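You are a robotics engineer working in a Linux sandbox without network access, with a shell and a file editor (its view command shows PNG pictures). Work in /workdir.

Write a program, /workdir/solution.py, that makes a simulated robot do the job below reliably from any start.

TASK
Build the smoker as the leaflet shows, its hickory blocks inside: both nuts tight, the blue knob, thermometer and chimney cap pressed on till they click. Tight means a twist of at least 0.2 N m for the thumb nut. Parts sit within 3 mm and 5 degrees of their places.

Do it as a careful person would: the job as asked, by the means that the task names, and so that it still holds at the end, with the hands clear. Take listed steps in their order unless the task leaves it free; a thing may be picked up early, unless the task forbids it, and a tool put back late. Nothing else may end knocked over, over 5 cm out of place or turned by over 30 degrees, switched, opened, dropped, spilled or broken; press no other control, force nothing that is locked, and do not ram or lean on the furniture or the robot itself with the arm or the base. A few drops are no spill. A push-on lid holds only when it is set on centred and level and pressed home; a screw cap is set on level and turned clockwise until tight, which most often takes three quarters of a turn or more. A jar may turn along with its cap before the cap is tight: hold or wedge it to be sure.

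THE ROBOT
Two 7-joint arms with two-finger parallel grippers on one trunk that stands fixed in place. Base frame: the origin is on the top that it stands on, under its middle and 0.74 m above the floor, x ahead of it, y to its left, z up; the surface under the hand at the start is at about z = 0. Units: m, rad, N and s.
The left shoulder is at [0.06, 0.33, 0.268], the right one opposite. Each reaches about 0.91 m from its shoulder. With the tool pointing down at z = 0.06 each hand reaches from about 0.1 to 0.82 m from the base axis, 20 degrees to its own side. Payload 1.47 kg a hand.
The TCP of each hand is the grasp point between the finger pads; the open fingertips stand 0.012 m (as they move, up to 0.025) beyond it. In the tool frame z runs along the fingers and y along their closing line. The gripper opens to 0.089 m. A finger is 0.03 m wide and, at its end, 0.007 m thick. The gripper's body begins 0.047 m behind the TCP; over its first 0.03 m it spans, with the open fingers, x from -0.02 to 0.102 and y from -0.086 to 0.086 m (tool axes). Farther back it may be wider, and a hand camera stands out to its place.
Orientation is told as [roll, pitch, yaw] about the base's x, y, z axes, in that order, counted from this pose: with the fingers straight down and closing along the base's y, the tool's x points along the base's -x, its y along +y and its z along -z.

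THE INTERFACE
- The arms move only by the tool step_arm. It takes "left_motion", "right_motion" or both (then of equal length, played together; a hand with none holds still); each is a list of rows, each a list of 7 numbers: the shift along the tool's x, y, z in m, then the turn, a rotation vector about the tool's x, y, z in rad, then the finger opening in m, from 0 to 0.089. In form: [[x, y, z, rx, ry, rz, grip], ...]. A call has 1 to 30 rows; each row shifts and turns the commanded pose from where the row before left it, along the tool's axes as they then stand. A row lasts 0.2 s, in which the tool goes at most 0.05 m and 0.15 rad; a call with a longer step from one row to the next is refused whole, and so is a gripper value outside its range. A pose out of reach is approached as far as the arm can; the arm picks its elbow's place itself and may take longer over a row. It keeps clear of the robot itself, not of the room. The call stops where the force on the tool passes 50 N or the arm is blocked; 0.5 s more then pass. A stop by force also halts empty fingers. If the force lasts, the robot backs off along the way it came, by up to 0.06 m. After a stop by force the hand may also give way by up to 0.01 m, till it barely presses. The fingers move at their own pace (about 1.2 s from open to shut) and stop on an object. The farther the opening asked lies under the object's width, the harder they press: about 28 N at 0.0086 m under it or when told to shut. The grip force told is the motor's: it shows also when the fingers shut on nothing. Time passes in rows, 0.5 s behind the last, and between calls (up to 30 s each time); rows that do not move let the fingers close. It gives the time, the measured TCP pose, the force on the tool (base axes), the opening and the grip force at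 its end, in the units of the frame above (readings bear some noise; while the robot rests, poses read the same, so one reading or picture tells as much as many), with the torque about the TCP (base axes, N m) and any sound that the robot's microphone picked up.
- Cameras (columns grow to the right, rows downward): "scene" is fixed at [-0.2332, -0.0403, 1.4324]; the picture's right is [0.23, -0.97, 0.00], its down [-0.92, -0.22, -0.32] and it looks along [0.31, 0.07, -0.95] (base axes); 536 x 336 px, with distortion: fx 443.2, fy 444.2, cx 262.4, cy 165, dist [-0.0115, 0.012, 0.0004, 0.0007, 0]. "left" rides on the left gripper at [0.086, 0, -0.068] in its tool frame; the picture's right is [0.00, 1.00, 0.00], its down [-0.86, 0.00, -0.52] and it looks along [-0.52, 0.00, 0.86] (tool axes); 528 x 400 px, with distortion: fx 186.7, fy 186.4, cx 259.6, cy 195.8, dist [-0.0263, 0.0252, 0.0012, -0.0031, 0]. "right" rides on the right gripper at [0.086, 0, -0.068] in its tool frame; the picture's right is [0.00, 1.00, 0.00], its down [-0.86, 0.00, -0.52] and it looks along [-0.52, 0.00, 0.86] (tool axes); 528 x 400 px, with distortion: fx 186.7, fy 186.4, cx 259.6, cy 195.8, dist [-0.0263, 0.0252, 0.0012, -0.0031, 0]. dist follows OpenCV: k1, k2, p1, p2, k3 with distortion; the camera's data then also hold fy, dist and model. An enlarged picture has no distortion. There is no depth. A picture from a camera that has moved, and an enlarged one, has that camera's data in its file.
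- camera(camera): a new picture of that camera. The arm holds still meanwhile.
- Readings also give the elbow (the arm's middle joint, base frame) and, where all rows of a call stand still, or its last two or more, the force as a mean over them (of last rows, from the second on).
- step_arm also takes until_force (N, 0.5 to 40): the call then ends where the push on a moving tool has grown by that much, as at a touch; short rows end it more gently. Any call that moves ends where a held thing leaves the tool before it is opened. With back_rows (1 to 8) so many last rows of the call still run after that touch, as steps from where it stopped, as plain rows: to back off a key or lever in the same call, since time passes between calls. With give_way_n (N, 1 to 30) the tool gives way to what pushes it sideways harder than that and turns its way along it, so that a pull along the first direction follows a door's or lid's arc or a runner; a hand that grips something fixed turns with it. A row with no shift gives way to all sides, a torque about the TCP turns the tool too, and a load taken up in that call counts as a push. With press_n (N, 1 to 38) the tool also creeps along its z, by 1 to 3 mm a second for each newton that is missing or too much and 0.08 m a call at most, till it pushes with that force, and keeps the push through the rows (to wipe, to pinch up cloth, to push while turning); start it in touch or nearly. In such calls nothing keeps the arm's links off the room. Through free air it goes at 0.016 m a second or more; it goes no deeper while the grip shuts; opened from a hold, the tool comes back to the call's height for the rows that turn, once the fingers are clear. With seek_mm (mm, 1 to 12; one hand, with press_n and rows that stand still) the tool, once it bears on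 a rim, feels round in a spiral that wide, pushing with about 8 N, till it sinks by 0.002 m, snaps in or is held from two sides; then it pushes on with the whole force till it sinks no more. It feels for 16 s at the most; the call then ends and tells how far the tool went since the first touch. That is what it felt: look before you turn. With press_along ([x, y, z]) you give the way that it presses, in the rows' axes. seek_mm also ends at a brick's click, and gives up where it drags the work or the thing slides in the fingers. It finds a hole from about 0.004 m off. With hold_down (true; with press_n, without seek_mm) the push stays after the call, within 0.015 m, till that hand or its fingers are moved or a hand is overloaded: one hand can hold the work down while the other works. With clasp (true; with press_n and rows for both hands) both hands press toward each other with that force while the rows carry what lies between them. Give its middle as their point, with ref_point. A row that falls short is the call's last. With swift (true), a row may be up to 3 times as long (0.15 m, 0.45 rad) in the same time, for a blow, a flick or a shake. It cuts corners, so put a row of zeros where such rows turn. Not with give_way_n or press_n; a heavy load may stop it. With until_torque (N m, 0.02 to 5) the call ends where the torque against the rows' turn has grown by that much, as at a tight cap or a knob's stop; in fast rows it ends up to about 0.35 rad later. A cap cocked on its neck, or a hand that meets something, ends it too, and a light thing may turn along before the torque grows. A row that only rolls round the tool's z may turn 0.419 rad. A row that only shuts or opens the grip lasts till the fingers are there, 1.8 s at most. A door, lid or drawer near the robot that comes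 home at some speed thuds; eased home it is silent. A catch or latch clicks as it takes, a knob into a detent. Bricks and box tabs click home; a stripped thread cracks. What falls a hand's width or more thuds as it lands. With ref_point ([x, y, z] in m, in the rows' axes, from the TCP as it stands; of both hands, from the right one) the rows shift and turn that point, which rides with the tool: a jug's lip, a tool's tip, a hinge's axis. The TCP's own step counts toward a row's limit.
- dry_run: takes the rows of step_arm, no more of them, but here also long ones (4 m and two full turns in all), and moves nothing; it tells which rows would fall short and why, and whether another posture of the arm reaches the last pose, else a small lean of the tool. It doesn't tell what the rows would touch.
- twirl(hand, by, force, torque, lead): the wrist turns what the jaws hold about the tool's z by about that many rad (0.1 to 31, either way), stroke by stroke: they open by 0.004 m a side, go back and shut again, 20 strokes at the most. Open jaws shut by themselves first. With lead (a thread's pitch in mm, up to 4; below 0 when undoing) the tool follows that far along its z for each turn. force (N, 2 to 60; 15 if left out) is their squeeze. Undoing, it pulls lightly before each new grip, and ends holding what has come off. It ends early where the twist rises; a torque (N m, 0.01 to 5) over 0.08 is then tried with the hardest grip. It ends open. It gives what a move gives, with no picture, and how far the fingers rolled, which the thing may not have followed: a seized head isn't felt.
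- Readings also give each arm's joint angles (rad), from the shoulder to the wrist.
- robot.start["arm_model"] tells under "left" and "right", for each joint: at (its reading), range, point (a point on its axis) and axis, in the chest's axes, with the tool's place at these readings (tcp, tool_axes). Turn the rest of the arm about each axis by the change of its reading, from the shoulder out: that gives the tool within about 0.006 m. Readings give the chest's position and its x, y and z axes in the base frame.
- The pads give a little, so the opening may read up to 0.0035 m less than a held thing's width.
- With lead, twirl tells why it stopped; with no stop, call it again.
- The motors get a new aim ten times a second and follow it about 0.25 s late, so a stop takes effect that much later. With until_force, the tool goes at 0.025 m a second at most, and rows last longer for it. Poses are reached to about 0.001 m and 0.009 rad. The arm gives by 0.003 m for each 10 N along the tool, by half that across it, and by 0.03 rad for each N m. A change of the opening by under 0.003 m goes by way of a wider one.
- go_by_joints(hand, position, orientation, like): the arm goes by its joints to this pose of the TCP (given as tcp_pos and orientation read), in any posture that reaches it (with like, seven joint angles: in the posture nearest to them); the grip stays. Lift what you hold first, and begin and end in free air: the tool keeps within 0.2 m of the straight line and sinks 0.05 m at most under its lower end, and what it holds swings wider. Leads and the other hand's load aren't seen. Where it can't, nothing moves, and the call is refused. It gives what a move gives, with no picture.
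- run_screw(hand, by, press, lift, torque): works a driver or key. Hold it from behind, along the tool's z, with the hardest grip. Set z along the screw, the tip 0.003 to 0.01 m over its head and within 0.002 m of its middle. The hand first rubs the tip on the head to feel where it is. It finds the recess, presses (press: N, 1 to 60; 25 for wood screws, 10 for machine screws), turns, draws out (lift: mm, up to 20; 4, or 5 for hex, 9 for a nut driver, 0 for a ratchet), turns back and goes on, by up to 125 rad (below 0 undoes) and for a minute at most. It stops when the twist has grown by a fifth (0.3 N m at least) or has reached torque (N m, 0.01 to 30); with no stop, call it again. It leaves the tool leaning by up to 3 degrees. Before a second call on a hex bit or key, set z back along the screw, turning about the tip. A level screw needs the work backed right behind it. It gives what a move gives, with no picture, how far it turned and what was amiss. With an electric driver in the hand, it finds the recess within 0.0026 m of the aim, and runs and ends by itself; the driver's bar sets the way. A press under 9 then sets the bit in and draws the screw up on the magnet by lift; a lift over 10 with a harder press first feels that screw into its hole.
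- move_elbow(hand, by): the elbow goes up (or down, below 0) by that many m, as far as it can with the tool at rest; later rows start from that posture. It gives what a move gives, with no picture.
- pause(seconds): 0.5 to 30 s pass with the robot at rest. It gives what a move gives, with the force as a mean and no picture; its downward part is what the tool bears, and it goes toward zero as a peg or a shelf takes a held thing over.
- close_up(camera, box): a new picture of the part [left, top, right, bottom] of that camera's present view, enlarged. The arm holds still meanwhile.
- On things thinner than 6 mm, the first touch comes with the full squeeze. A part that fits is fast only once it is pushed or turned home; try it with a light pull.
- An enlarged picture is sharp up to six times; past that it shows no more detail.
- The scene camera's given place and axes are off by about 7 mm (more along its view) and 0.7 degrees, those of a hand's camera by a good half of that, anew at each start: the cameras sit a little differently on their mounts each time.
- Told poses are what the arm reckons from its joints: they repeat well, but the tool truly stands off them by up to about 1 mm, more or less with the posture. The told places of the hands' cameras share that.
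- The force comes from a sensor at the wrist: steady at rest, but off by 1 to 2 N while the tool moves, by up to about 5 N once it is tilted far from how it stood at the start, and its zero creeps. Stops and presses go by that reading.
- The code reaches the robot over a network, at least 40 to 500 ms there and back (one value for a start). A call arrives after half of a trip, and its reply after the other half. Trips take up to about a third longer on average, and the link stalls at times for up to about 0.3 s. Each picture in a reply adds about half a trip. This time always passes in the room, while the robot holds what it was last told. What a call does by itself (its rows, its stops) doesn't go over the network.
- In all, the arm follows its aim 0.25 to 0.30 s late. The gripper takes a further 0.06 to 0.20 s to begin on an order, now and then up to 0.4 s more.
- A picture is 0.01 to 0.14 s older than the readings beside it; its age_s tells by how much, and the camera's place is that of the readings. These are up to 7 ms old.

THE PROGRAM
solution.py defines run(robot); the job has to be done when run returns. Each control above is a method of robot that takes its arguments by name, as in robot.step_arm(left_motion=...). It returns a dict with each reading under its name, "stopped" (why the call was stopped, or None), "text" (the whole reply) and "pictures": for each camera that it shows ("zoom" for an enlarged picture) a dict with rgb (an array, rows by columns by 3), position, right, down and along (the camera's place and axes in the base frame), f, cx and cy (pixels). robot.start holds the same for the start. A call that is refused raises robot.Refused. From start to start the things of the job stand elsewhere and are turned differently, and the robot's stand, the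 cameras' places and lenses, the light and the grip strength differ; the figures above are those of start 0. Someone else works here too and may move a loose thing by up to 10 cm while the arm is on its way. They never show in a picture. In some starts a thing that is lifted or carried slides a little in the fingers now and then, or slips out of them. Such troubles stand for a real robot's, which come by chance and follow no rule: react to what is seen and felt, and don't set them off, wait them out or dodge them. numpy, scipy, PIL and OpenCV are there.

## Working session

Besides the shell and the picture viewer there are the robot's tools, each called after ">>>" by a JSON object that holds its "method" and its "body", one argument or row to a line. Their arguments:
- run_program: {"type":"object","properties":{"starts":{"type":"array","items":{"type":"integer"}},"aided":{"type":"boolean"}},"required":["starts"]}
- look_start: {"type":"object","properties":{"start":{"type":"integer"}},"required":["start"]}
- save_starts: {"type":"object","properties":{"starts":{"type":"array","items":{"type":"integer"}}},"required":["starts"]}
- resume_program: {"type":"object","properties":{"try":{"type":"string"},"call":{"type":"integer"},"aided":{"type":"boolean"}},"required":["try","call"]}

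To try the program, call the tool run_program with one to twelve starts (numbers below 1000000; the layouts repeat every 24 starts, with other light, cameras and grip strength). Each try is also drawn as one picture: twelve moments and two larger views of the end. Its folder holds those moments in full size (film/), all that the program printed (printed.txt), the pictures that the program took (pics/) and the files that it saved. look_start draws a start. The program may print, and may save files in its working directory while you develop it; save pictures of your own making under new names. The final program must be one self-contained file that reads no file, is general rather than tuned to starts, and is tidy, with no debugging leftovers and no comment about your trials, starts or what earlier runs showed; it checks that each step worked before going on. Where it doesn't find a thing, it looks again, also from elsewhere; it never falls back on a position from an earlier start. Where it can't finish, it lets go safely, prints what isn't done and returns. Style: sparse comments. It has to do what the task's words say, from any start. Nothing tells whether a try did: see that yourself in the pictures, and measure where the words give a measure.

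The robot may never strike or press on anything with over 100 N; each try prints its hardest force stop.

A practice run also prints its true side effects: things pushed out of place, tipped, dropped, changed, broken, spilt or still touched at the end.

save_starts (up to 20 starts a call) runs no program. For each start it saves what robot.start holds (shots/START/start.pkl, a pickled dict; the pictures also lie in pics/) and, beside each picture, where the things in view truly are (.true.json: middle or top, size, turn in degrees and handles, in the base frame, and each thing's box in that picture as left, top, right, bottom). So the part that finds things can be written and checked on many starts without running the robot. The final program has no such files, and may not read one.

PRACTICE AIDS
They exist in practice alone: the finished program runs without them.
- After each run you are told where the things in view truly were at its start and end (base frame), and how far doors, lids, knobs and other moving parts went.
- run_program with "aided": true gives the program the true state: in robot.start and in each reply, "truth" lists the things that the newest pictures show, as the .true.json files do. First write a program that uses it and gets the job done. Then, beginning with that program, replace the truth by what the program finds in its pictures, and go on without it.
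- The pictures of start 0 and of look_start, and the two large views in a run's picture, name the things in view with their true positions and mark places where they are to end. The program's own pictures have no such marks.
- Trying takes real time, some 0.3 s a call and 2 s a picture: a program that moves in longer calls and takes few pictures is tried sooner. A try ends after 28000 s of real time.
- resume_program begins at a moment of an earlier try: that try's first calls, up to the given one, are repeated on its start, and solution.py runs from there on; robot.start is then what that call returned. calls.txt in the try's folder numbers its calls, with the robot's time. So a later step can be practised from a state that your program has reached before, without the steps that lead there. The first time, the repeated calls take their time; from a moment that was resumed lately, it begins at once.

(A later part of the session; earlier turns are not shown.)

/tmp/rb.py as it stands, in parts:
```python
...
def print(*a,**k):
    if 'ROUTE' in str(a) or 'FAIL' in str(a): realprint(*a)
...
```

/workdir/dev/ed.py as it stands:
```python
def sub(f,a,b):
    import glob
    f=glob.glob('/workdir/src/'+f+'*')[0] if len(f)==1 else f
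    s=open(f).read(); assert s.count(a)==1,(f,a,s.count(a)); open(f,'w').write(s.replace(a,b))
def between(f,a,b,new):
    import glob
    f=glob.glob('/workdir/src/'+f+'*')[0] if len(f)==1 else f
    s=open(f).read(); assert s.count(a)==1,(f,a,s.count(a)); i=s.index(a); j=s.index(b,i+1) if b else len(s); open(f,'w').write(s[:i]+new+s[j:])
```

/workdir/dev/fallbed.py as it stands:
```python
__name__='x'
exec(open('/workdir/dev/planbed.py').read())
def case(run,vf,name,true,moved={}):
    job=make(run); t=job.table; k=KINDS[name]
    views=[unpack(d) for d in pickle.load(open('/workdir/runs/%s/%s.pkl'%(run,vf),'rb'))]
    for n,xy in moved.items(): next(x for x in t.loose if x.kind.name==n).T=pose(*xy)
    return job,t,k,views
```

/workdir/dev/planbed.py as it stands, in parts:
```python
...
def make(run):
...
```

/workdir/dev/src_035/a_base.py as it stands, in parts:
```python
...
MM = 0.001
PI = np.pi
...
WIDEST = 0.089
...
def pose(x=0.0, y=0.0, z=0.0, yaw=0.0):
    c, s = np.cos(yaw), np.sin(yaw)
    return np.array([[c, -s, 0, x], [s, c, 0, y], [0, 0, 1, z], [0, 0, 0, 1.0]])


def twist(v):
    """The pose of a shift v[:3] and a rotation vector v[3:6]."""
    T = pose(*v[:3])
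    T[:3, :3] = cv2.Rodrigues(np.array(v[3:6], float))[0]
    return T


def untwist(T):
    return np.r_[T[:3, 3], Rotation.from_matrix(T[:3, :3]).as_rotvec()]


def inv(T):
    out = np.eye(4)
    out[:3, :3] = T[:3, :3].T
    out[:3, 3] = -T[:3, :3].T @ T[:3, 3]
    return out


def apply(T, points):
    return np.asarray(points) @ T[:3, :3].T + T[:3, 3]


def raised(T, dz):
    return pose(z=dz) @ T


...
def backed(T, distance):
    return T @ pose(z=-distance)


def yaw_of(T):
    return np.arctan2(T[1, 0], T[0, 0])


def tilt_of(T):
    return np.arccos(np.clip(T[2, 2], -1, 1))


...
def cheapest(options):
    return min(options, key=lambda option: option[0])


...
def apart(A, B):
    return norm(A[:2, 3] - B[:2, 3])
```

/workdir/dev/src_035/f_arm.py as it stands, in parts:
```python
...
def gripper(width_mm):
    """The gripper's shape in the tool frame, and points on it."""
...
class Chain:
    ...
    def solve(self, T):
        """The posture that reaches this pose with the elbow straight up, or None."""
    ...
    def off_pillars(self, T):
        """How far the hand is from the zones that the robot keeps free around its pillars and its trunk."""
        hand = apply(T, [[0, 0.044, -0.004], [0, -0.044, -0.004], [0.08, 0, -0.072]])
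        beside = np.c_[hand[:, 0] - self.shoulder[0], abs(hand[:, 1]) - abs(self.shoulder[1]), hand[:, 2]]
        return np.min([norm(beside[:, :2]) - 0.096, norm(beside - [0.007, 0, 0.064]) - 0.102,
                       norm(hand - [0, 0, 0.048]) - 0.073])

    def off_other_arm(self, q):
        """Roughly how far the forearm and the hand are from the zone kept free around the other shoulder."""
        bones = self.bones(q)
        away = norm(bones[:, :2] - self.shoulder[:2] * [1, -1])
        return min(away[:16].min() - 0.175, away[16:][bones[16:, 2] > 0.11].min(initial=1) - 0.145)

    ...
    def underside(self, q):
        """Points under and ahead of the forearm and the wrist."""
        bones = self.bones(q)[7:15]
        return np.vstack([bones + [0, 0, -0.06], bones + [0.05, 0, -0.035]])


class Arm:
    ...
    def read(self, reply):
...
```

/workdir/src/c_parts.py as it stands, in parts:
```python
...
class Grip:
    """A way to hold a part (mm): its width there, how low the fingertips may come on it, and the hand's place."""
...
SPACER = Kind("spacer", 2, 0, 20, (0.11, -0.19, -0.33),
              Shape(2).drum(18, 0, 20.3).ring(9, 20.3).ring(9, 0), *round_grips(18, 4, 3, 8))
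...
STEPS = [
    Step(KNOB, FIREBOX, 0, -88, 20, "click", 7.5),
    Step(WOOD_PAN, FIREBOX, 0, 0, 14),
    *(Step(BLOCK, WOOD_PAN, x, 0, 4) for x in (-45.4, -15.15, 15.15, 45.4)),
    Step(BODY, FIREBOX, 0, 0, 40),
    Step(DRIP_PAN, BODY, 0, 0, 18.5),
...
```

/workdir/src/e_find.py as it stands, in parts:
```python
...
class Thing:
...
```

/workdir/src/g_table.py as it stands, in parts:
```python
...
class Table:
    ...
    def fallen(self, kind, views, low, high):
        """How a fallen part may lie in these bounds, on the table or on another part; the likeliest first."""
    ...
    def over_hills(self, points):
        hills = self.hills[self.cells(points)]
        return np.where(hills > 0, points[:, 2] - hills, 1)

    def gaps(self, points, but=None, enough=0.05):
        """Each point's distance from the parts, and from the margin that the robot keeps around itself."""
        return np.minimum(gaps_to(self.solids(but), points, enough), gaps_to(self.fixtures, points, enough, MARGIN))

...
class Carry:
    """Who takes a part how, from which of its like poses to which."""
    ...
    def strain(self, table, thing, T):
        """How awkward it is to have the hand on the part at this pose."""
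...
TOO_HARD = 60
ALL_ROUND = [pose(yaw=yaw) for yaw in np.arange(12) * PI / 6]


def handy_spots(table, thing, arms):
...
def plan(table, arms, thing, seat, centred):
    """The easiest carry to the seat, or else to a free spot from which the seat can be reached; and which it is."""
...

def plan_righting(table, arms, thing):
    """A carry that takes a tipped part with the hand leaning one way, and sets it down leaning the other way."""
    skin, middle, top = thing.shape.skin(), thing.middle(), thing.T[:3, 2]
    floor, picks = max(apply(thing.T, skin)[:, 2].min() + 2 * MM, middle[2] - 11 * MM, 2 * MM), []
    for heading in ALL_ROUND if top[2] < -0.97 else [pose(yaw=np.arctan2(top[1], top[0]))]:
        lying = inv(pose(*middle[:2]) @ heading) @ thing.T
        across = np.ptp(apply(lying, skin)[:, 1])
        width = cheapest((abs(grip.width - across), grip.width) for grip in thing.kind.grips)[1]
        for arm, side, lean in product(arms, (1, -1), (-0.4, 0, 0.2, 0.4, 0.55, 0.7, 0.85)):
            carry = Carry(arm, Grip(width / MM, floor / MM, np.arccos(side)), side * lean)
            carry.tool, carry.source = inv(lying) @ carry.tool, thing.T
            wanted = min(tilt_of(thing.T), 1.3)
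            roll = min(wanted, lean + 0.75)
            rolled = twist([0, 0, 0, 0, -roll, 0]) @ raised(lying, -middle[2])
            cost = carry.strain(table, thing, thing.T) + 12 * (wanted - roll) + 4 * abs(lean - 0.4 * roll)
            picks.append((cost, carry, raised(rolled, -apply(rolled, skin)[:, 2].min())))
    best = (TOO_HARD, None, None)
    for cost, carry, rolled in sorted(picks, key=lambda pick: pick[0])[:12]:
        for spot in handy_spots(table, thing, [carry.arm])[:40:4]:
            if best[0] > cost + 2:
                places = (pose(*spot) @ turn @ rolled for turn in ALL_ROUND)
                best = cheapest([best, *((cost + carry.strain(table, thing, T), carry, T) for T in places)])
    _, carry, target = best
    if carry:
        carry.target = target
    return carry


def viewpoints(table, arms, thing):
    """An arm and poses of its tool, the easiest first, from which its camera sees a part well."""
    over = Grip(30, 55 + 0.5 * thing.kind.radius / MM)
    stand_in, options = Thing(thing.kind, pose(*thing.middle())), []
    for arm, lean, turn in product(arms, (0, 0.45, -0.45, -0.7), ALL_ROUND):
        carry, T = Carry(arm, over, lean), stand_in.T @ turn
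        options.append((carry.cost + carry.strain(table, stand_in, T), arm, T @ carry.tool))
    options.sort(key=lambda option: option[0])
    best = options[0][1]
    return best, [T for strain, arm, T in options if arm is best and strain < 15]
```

```bash
cd /workdir && cat > /tmp/e2.py <<'E'
exec(open('dev/ed.py').read())
between('g','def plan_righting(','    best = (TOO_HARD, None, None)','''def plan_righting(table, arms, thing):
    """A carry that takes a tipped part with the hand leaning one way, and sets it down leaning the other way.

    Where there is no room for that, it takes the part by its ends and only moves it to a free spot.
    """
    skin, middle, top = thing.shape.skin(), thing.middle(), thing.T[:3, 2]
    floor = max(apply(thing.T, skin)[:, 2].min() + 2 * MM, middle[2] - 11 * MM, 2 * MM)
    wanted, upside_down, picks = min(tilt_of(thing.T), 1.3), top[2] < -0.97, []
    for heading in ALL_ROUND if upside_down else [pose(yaw=np.arctan2(top[1], top[0]))]:
        lying = inv(pose(*middle[:2]) @ heading) @ thing.T
        length, across, _ = np.ptp(apply(lying, skin), axis=0)
        width = cheapest((abs(grip.width - across), grip.width) for grip in thing.kind.grips)[1]
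        ways = []
        for side, lean, x in product((1, -1), RIGHTING_LEANS, [0] if upside_down else [0, -7, 7]):
            ways.append((width, np.arccos(side), x, side * lean, lean, np.clip(lean + 0.75, 0, wanted)))
            if not upside_down and length < WIDEST - 12 * MM:
                ways.append((length, side * PI / 2, x, lean, lean, 0))
        for arm, (size, yaw, x, tool_lean, lean, roll) in product(arms, ways):
            carry = Carry(arm, Grip(size / MM, floor / MM, yaw, x), tool_lean)
            carry.tool, carry.source = inv(lying) @ carry.tool, thing.T
            rolled = twist([0, 0, 0, 0, -roll, 0]) @ raised(lying, -middle[2])
            cost = carry.strain(table, thing, thing.T) + 12 * (wanted - roll) + 4 * abs(lean - 0.4 * roll) + abs(x)
            picks.append((cost, carry, raised(rolled, -apply(rolled, skin)[:, 2].min())))
''')
sub('g','''ALL_ROUND = [pose(yaw=yaw) for yaw in np.arange(12) * PI / 6]
''','''ALL_ROUND = [pose(yaw=yaw) for yaw in np.arange(12) * PI / 6]
RIGHTING_LEANS = (-0.85, -0.6, -0.4, -0.2, 0, 0.2, 0.4, 0.55, 0.7, 0.85)
''')
E
python3 /tmp/e2.py; cat > dev/mcbed.py <<'E'
exec(open('/workdir/dev/fallbed.py').read())
def log_fallen(found): pass
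def load(job,run,n):
    s=pickle.load(open('/workdir/runs/%s/state%02d.pkl'%(run,n),'rb')); t=job.table
    t.loose=[Thing(KINDS[n],T) for n,T in s['loose']]; t.smoker=[Thing(KINDS[n],T) for n,T in s['smoker']]
def describe(job,th,step):
    t=job.table; base=next(x for x in t.smoker if x.kind is step.base); t0=time.time()
    c,direct=plan(t,job.arms,th,base.T@step.seat,step.fastening=='thread')
    if not c: return None,'NO CARRY %.0fs'%(time.time()-t0)
    tool=c.source@c.tool; gap=t.gaps(apply(tool,gripper(round(c.opening/MM))[1]),th,0.02).min()/MM
    return gap,'%s %s lean %.0f w %.0f x %.0f strain %.1f gap %.1f pil %.0f other %.0f tilt after %.1f %.0fs'%(c.arm.side,'direct' if direct else 'relay',np.degrees(c.lean),c.grip.width/MM,(inv(c.grip.T))[0,3]/-MM,c.strain(t,th,c.source),gap,c.arm.chain.off_pillars(tool)/MM,c.arm.chain.off_other_arm(c.arm.chain.solve(tool))/MM,tilt_of(c.target),time.time()-t0)
E
cat > /tmp/t2.py <<'E'
exec(open('/workdir/dev/mcbed.py').read())
run='035_start181'; job=make(run); load(job,run,11); t=job.table
th=Thing(SPACER,pickle.load(open('runs/%s/close072_spacer.pkl'%run,'rb'))['T']); t.loose.append(th); print(untwist(th.T),th.T[:3,2],t.smoker[0].T[:2,3],np.degrees(yaw_of(t.smoker[0].T)),apply(inv(t.smoker[0].T),th.middle())/MM); print(describe(job,th,STEPS[11]))
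for run,st,vf,true in (('035_start168',11,'views079',(0.195,0.011)),('035_start176',12,'views095',(0.383,0.303))):
    job,t,k,views=case(run,vf,'spacer',true); load(job,run,st)
    t.loose=[x for x in t.loose if x.kind is not k]
    th=t.fallen(k,views,*(np.array(true)+[[-.05],[.05]]))[0]; t.loose.append(th); print(apply(inv(t.smoker[0].T),th.middle())/MM,describe(job,th,STEPS[st]))
E
python3 /tmp/t2.py
```

```text
[0.15 0.17 0.01 1.47 0.68 0.67] [ 0.76 -0.65 -0.01] [0.29 0.03] -92.85159800984619 [-132.69 -137.87    9.21]
(np.float64(-1.0117754229507434), 'left relay lean 49 w 21 x 7 strain 26.8 gap -1.0 pil 41 other 374 tilt after 1.6 3s')
[  12.96 -115.63    9.  ] (np.float64(3.2804659463351453), 'left relay lean -11 w 20 x -7 strain 2.7 gap 3.3 pil 26 other 175 tilt after 1.6 2s')
[24.18 71.42 10.15] (np.float64(1.701536966021211), 'left direct lean -20 w 18 x -8 strain 3.5 gap 1.7 pil 232 other 484 tilt after 0.0 22s')
```

```bash
cd /workdir && cat > /tmp/t3.py <<'E'
exec(open('/workdir/dev/mcbed.py').read())
run='035_start181'; job=make(run); load(job,run,11); t=job.table
print([(x.kind.name,(x.T[:2,3]/MM).round().tolist()) for x in t.loose])
th=Thing(SPACER,pickle.load(open('runs/%s/close072_spacer.pkl'%run,'rb'))['T']); t.loose.append(th)
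middle,top=th.middle(),th.T[:3,2]
lying=inv(pose(*middle[:2])@pose(yaw=np.arctan2(top[1],top[0])))@th.T
print(job.arms[1].chain.limits)
for arm in job.arms:
  for yaw in (0,PI,PI/2,-PI/2):
    row=[]
    for lean in RIGHTING_LEANS:
        c=Carry(arm,Grip(20,2,yaw),lean); c.tool=inv(lying)@c.tool; tool=th.T@c.tool; q=arm.chain.solve(tool); q2=arm.chain.solve(backed(raised(tool, 0.03), 0.07))
        row.append('noq' if q is None else 'noq2' if q2 is None else '%.0f/o%.0f/g%.0f/h%.0f'%(c.strain(t,th,th.T),arm.chain.off_other_arm(q)/MM,t.gaps(apply(tool,gripper(25)[1]),th,0.02).min()/MM,min(t.over_hills(np.vstack([apply(tool,gripper(25)[1]), arm.chain.underside(q)])).min()/MM,99)))
    print(arm.side,round(yaw,1),row)
E
python3 /tmp/t3.py; tail -20 runs/035_start181/log.txt | cut -c1-250
```

```text
[('cap', [257.0, -105.0]), ('nut', [298.0, 160.0]), ('nut', [241.0, 254.0]), ('spacer', [109.0, 172.0]), ('bar', [162.0, -253.0]), ('spacer', [173.0, 147.0]), ('thermometer', [381.0, -171.0]), ('pipe', [444.0, 84.0])]
[[-3.05 -2.02 -3.05 -0.05 -3.05 -1.66 -3.05]
 [ 3.05  2.06  3.05  3.16  3.05  3.11  3.05]]
right 0 ['inf/o-92/g-55/h99', 'inf/o-67/g-27/h99', 'inf/o-44/g-7/h99', '82/o-15/g-1/h99', '33/o18/g-2/h99', '51/o-14/g-3/h99', '124/o5/g-11/h99', '224/o20/g-22/h99', '331/o37/g-31/h99', '484/o55/g-39/h99']
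right 3.1 ['inf/o140/g-53/h99', '606/o109/g-49/h99', '449/o82/g-41/h99', '315/o51/g-30/h99', '179/o18/g-17/h99', '42/o-15/g-1/h99', 'inf/o-44/g-2/h99', 'inf/o-62/g-19/h99', 'inf/o-78/g-41/h99', 'inf/o-92/g-55/h99']
right 1.6 ['inf/o86/g-7/h59', '89/o64/g-8/h99', '88/o48/g-8/h99', '91/o31/g-8/h99', '91/o18/g-8/h99', '93/o10/g-8/h99', '87/o9/g-7/h99', '73/o10/g-6/h99', 'noq2', 'noq2']
right -1.6 ['noq2', '76/o11/g-6/h99', '86/o8/g-7/h99', '93/o10/g-8/h99', '91/o18/g-8/h99', '90/o31/g-8/h99', '88/o39/g-8/h99', '86/o41/g-8/h99', '85/o45/g-7/h99', '257/o50/g-7/h59']
left 0 ['noq', 'noq', 'noq', 'noq', 'noq', '41/o316/g-3/h99', '121/o303/g-11/h99', 'noq', 'noq', 'noq']
left 3.1 ['inf/o284/g-53/h99', '606/o293/g-49/h99', '449/o303/g-41/h99', '315/o315/g-30/h99', 'noq', 'noq', 'noq', 'noq', 'noq', 'noq']
left 1.6 ['inf/o217/g-7/h59', '89/o251/g-8/h99', '88/o274/g-8/h99', '91/o301/g-8/h99', 'noq', 'noq', 'noq', 'noq', '78/o351/g-7/h99', '77/o368/g-7/h99']
left -1.6 ['inf/o445/g-9/h99', '74/o415/g-6/h99', 'noq', 'noq', 'noq', '91/o301/g-8/h99', '88/o274/g-8/h99', '85/o257/g-8/h99', '85/o240/g-7/h99', '258/o217/g-7/h59']
[396 716 1297] CLOSE close078_spacer [161.2 166.5   8.9] tilt 89.809 sup 0.652 hue 0.0 3 [(90, 54), (90, 54), (90, 54), (90, 54)]
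[403 728 1317] search nut 1.53 nut 1.48 | rest  | missing ['spacer']
[403 728 1319] fallen 1.02 (163 168 9) 90 | 0.49 (-3 43 9) 90 | 0.46 (168 164 10) 0 | 0.45 (159 172 10) 0 | 0.33 (224 47 109) 90 | 0.28 (224 48 110) 0
[414 750 1347] CLOSE close080_spacer [161.2 166.3   9. ] tilt 90.042 sup 0.632 hue 0.003 3 [(90, 49), (90, 49), (90, 49), (90, 49)]
[421 762 1367] search nut 1.49 nut 1.52 | rest  | missing ['spacer']
[421 762 1368] fallen 0.99 (162 168 9) 90 | 0.48 (-3 43 9) 90 | 0.47 (169 164 10) 0 | 0.42 (159 172 10) 0 | 0.42 (224 47 109) 90 | 0.27 (225 48 102) 0
[432 783 1397] CLOSE close082_spacer [161.1 166.6   8.7] tilt 90.121 sup 0.704 hue 0.001 3 [(90, 62), (90, 62), (90, 62), (90, 62)]
[439 795 1417] search nut 1.51 nut 1.46 | rest  | missing ['spacer']
[439 795 1418] fallen 1.03 (163 169 9) 90 | 0.48 (159 172 10) 0 | 0.47 (-12 44 9) 90 | 0.41 (168 165 10) 0 | 0.38 (224 47 109) 90 | 0.28 (224 49 102) 0
[450 816 1443] CLOSE close084_spacer [161.  166.7   8.8] tilt 90.023 sup 0.693 hue 0.001 3 [(90, 60), (90, 60), (90, 60), (90, 60)]
[457 828 1464] search nut 1.53 nut 1.49 | rest  | missing ['spacer']
[457 828 1466] fallen 1.01 (163 168 9) 90 | 0.47 (-6 43 9) 90 | 0.44 (225 47 109) 90 | 0.43 (169 164 10) 0 | 0.42 (159 172 10) 0 | 0.29 (223 47 110) 0
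[468 850 1502] CLOSE close086_spacer [161.1 166.6   8.8] tilt 90.475 sup 0.64 hue 0.003 3 [(90, 50), (90, 51), (90, 50), (90, 51)]
[475 861 1518] search nut 1.48 nut 1.52 | rest  | missing ['spacer']
[475 861 1520] fallen 1.02 (162 168 9) 90 | 0.50 (-4 43 9) 90 | 0.46 (159 172 10) 0 | 0.45 (168 164 10) 0 | 0.30 (277 -70 24) 0 | 0.20 (325 139 9) 90
[486 884 1551] CLOSE close088_spacer [161.3 166.6   8.8] tilt 90.401 sup 0.637 hue 0.001 3 [(90, 50), (90, 50), (90, 50), (90, 50)]
[493 896 1571] search nut 1.51 nut 1.47 | rest  | missing ['spacer']
[493 896 1574] fallen 1.02 (162 168 9) 90 | 0.55 (-6 44 9) 90 | 0.54 (159 172 10) 0 | 0.42 (169 164 10) 0 | 0.29 (277 -70 24) 0 | 0.18 (325 139 9) 90
[504 919 1613] CLOSE close090_spacer [161.3 166.1   9.2] tilt 90.366 sup 0.627 hue 0.001 3 [(90, 48), (90, 48), (90, 48), (90, 48)]
[504 919 1613] GAVE UP the spacer could not be fitted
```

View /workdir/runs/035_start181/views071.jpg

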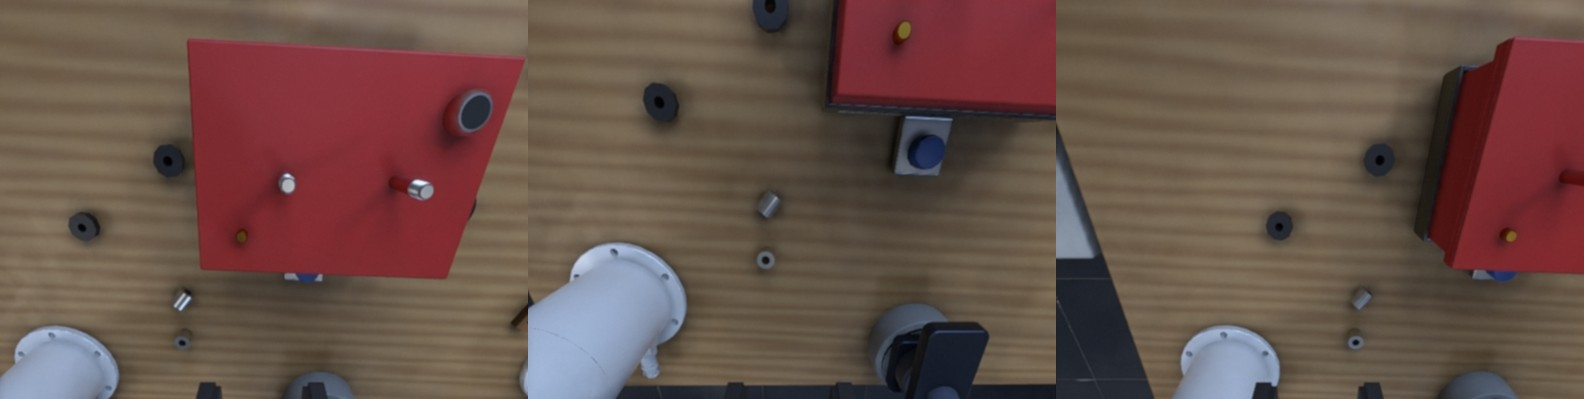

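```bash
cd /workdir && sed -i 's/^print(\[(x.kind.name.*/t.loose=[x for x in t.loose if apart(x.T,pose(.173,.147))>0.01]/' /tmp/t3.py && echo "print(describe(job,th,STEPS[11])); print(len(handy_spots(t,th,job.arms[:1])))" >> /tmp/t3.py && python3 /tmp/t3.py; grep -n "STEP 11" -A32 runs/035_start181/log.txt | cut -c1-220; cat runs/035_start181/printed.txt | head
```

```text
[[-3.05 -2.02 -3.05 -0.05 -3.05 -1.66 -3.05]
 [ 3.05  2.06  3.05  3.16  3.05  3.11  3.05]]
right 0 ['inf/o-92/g-55/h99', 'inf/o-67/g-27/h99', 'inf/o-44/g-7/h99', '82/o-15/g4/h99', '2/o18/g20/h99', '13/o-14/g5/h99', '124/o5/g-11/h99', '224/o20/g-22/h99', '331/o37/g-31/h99', '484/o55/g-39/h99']
right 3.1 ['inf/o140/g-53/h99', '606/o109/g-49/h99', '449/o82/g-41/h99', '315/o51/g-30/h99', '178/o18/g-17/h99', '42/o-15/g-1/h99', 'inf/o-44/g4/h99', 'inf/o-62/g-19/h99', 'inf/o-78/g-41/h99', 'inf/o-92/g-55/h99']
right 1.6 ['inf/o86/g9/h59', '0/o64/g15/h99', '1/o48/g15/h99', '1/o31/g16/h99', '2/o18/g19/h99', '4/o10/g19/h99', '4/o9/g18/h99', '4/o10/g18/h99', 'noq2', 'noq2']
right -1.6 ['noq2', '4/o11/g7/h99', '4/o8/g18/h99', '4/o10/g19/h99', '2/o18/g19/h99', '1/o31/g16/h99', '1/o39/g15/h99', '1/o41/g15/h99', '17/o45/g13/h99', '257/o50/g9/h59']
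left 0 ['noq', 'noq', 'noq', 'noq', 'noq', '3/o316/g5/h99', '121/o303/g-11/h99', 'noq', 'noq', 'noq']
left 3.1 ['inf/o284/g-53/h99', '606/o293/g-49/h99', '449/o303/g-41/h99', '315/o315/g-30/h99', 'noq', 'noq', 'noq', 'noq', 'noq', 'noq']
left 1.6 ['inf/o217/g9/h59', '0/o251/g15/h99', '1/o274/g15/h99', '2/o301/g16/h99', 'noq', 'noq', 'noq', 'noq', '1/o351/g18/h99', '1/o368/g19/h99']
left -1.6 ['inf/o445/g-9/h99', '3/o415/g7/h99', 'noq', 'noq', 'noq', '2/o301/g16/h99', '1/o274/g15/h99', '0/o257/g15/h99', '17/o240/g13/h99', '258/o217/g9/h59']
(np.float64(18.29802618565722), 'right relay lean 0 w 21 x -0 strain 1.6 gap 18.3 pil 50 other 18 tilt after 1.6 3s')
346
132:[295 526 1004] STEP 11
133-[295 526 1007] PLAN spacer [0.173, 0.147] right lean 0 w 0.018 direct 0.909 2.181
134-[295 526 1010] route gap/hills/pillar/other right [  30.  1000.    57.1    3.7] 0.446 2
135-[296 526 1016] REFUSED right it found no way there; nothing moved from [ 288.5   27.   242.2 -543.    17.9 3049.6] to [  172.6   146.6   174.6    -0.     -0.  -1570.8] [[1.23, -0.26, -0.08, 2.33, -0.42, 0.99, 1.42], 
136-[298 534 1019] REFUSED right it found no way there; nothing moved from [  236.1    89.4   250.4   211.3   -92.  -2368.2] to [  172.6   146.6   174.6    -0.     -0.  -1570.8] [[1.34, -0.1, -0.08, 2.11, -0.2, 1.09, 0.5
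137-[298 534 1019] not reached right [0.17 0.15 0.1 ] None
138-[298 534 1019] TROUBLE the right hand did not get to the spacer [] [236.1  89.4 250.4]
139-[298 534 1025] PLAN spacer [0.173, 0.147] left lean -10 w 0.018 direct 1.448 2.226
140-[298 534 1026] make way right 0.015 0.27 [ 0.46 -0.33  0.32]
141-[304 548 1044]   fit069_measure_spacer [0.46 0.06 0.   0.   0.   0.  ] sup 0.791 col 0.006
142-[308 555 1052] gripped 18.1 [-0.1  0.3 -0.2]
143-[309 555 1054]   fit070_load_spacer [ 0.72 -0.71  0.13 -0.   -0.    0.  ] sup 0.873 y -0.674
144-[310 556 1057] TROUBLE the spacer slipped out of the fingers [] [170.  143.8  61.9]
145-[318 567 1071] search nut 1.52 nut 1.50 | rest  | missing ['spacer']
146-[318 567 1075] fallen 1.03 (162 167 9) 90 | 0.53 (-3 44 9) 90 | 0.51 (159 171 10) 0 | 0.46 (167 166 10) 0 | 0.43 (4 -84 9) 90 | 0.14 (-55 -107 9) 90
147-[329 590 1108] CLOSE close072_spacer [161.5 166.    9.2] tilt 90.772 sup 0.627 hue 0.001 3 [(91, 47), (91, 47), (89, 47), (89, 47)]
148-[336 603 1129] search nut 1.51 nut 1.48 | rest  | missing ['spacer']
149-[336 603 1131] fallen 1.02 (163 169 9) 90 | 0.47 (-3 43 9) 90 | 0.42 (158 171 10) 0 | 0.40 (170 163 10) 0 | 0.38 (224 47 109) 90 | 0.25 (224 48 102) 0
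150-[347 625 1163] CLOSE close074_spacer [161.1 166.3   8.8] tilt 89.39 sup 0.64 hue 0.002 3 [(89, 51), (89, 51), (91, 51), (91, 51)]
151-[354 637 1180] search nut 1.50 nut 1.55 | rest  | missing ['spacer']
152-[354 637 1182] fallen 0.98 (163 168 9) 90 | 0.49 (-8 44 9) 90 | 0.44 (170 164 10) 0 | 0.44 (159 171 10) 0 | 0.39 (225 46 109) 90 | 0.26 (223 47 110) 0
153-[365 658 1213] CLOSE close076_spacer [161.4 166.2   8.8] tilt 89.852 sup 0.603 hue 0.002 3 [(90, 44), (90, 44), (90, 44), (90, 44)]
154-[365 658 1213] PLAN spacer [0.169, 0.16] right lean 0 w 0.018 RELAY 7.52 0.587
155-[365 658 1215] make way left 0.032 0.217 [0.41 0.33 0.32]
156-[369 670 1228] not reached right [0.16 0.17 0.1 ] it fell short
157-[369 670 1228] TROUBLE the right hand did not get to the spacer [] [180.7 135.3 188.9]
158-[369 670 1229] PLAN spacer [0.169, 0.16] right lean 0 w 0.018 RELAY 24.777 0.587
159-[370 673 1232] make way left 0.211 0.212 [0.41 0.33 0.32]
160-[373 677 1236] not reached right [0.16 0.17 0.1 ] it fell short
161-[373 677 1236] TROUBLE the right hand did not get to the spacer [] [180.3 135.4 188.8]
162-[373 677 1236] PLAN spacer [0.169, 0.16] right lean 0 w 0.018 RELAY 42.034 0.587
163-[374 680 1241] make way left 0.211 0.212 [0.41 0.33 0.32]
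164-[377 684 1246] not reached right [0.16 0.17 0.1 ] it fell short
the right hand did not get to the spacer
the spacer slipped out of the fingers
no hand can get at the spacer as it seems to lie
no hand can get at the spacer as it seems to lie
the right hand did not get to the spacer
the right hand did not get to the spacer
the right hand did not get to the spacer
no hand can get at the spacer as it seems to lie
no hand can get at the spacer as it seems to lie
no hand can get at the spacer as it seems to lie
```

```bash
cd /workdir && cat > /tmp/t4.py <<'E'
exec(open('/workdir/dev/mcbed.py').read())
run='035_start181'; job=make(run); load(job,run,11); t=job.table
t.loose=[x for x in t.loose if apart(x.T,pose(.173,.147))>0.01]
th=Thing(SPACER,pickle.load(open('runs/%s/close072_spacer.pkl'%run,'rb'))['T']); t.loose.append(th)
src=open('src/g_table.py').read(); src=src[src.index('def plan_righting'):src.index('def viewpoints')]
src=src.replace("    best = (TOO_HARD, None, None)","    for c,k,r in sorted(picks,key=lambda p:p[0])[:14]: print(round(c,1),k.arm.side,k.lean,k.grip.width,round(tilt_of(r),2))\n    best = (TOO_HARD, None, None)").replace("for T in places)])","for T in places)]); print(cost,spot,best[0])")
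exec(src); plan_righting(t,job.arms,th)
E
python3 /tmp/t4.py
```

```text
8.2 left 0.2 0.018000000000000002 0.63
9.5 right 0 0.018000000000000002 0.83
13.4 left 0.2 0.018000000000000002 0.63
16.3 right 0 0.018000000000000002 0.83
17.2 right 0 0.020540676583571484 1.58
17.4 right 0 0.020540676583571484 1.58
17.6 right 0.2 0.020540676583571484 1.58
17.8 right -0.2 0.020540676583571484 1.58
18.0 left -0.6 0.020540676583571484 1.58
18.0 right -0.4 0.020540676583571484 1.58
18.0 left -0.4 0.020540676583571484 1.58
18.1 right 0 0.018000000000000002 0.83
18.1 left 0.55 0.020540676583571484 1.58
18.2 right 0.2 0.018000000000000002 0.63
8.182666171452363 [0.39 0.12] 60
8.182666171452363 [0.39 0.15] 60
8.182666171452363 [0.45 0.3 ] 60
8.182666171452363 [0.42 0.24] 60
8.182666171452363 [0.45 0.15] 60
8.182666171452363 [0.39 0.03] 60
8.182666171452363 [0.48 0.24] 60
8.182666171452363 [0.42 0.33] 60
8.182666171452363 [0.36 0.24] 60
8.182666171452363 [0.42 0.03] 60
9.46935444270715 [ 0.39 -0.12] 60
9.46935444270715 [ 0.42 -0.12] 60
9.46935444270715 [ 0.45 -0.24] 60
9.46935444270715 [ 0.45 -0.18] 60
9.46935444270715 [ 0.45 -0.12] 60
9.46935444270715 [ 0.45 -0.09] 60
9.46935444270715 [0.42 0.  ] 60
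9.46935444270715 [ 0.48 -0.27] 60
9.46935444270715 [ 0.48 -0.15] 60
9.46935444270715 [ 0.45 -0.03] 60
13.428836943763619 [0.39 0.12] 60
13.428836943763619 [0.39 0.15] 60
13.428836943763619 [0.45 0.3 ] 60
13.428836943763619 [0.42 0.24] 60
13.428836943763619 [0.45 0.15] 60
13.428836943763619 [0.39 0.03] 60
13.428836943763619 [0.48 0.24] 60
13.428836943763619 [0.42 0.33] 60
13.428836943763619 [0.36 0.24] 60
13.428836943763619 [0.42 0.03] 60
16.270569944329 [ 0.39 -0.12] 60
16.270569944329 [ 0.42 -0.12] 60
16.270569944329 [ 0.45 -0.24] 60
16.270569944329 [ 0.45 -0.18] 60
16.270569944329 [ 0.45 -0.12] 60
16.270569944329 [ 0.45 -0.09] 60
16.270569944329 [0.42 0.  ] 60
16.270569944329 [ 0.48 -0.27] 60
16.270569944329 [ 0.48 -0.15] 60
16.270569944329 [ 0.45 -0.03] 60
17.21474021760165 [ 0.39 -0.12] 17.314910201977938
```

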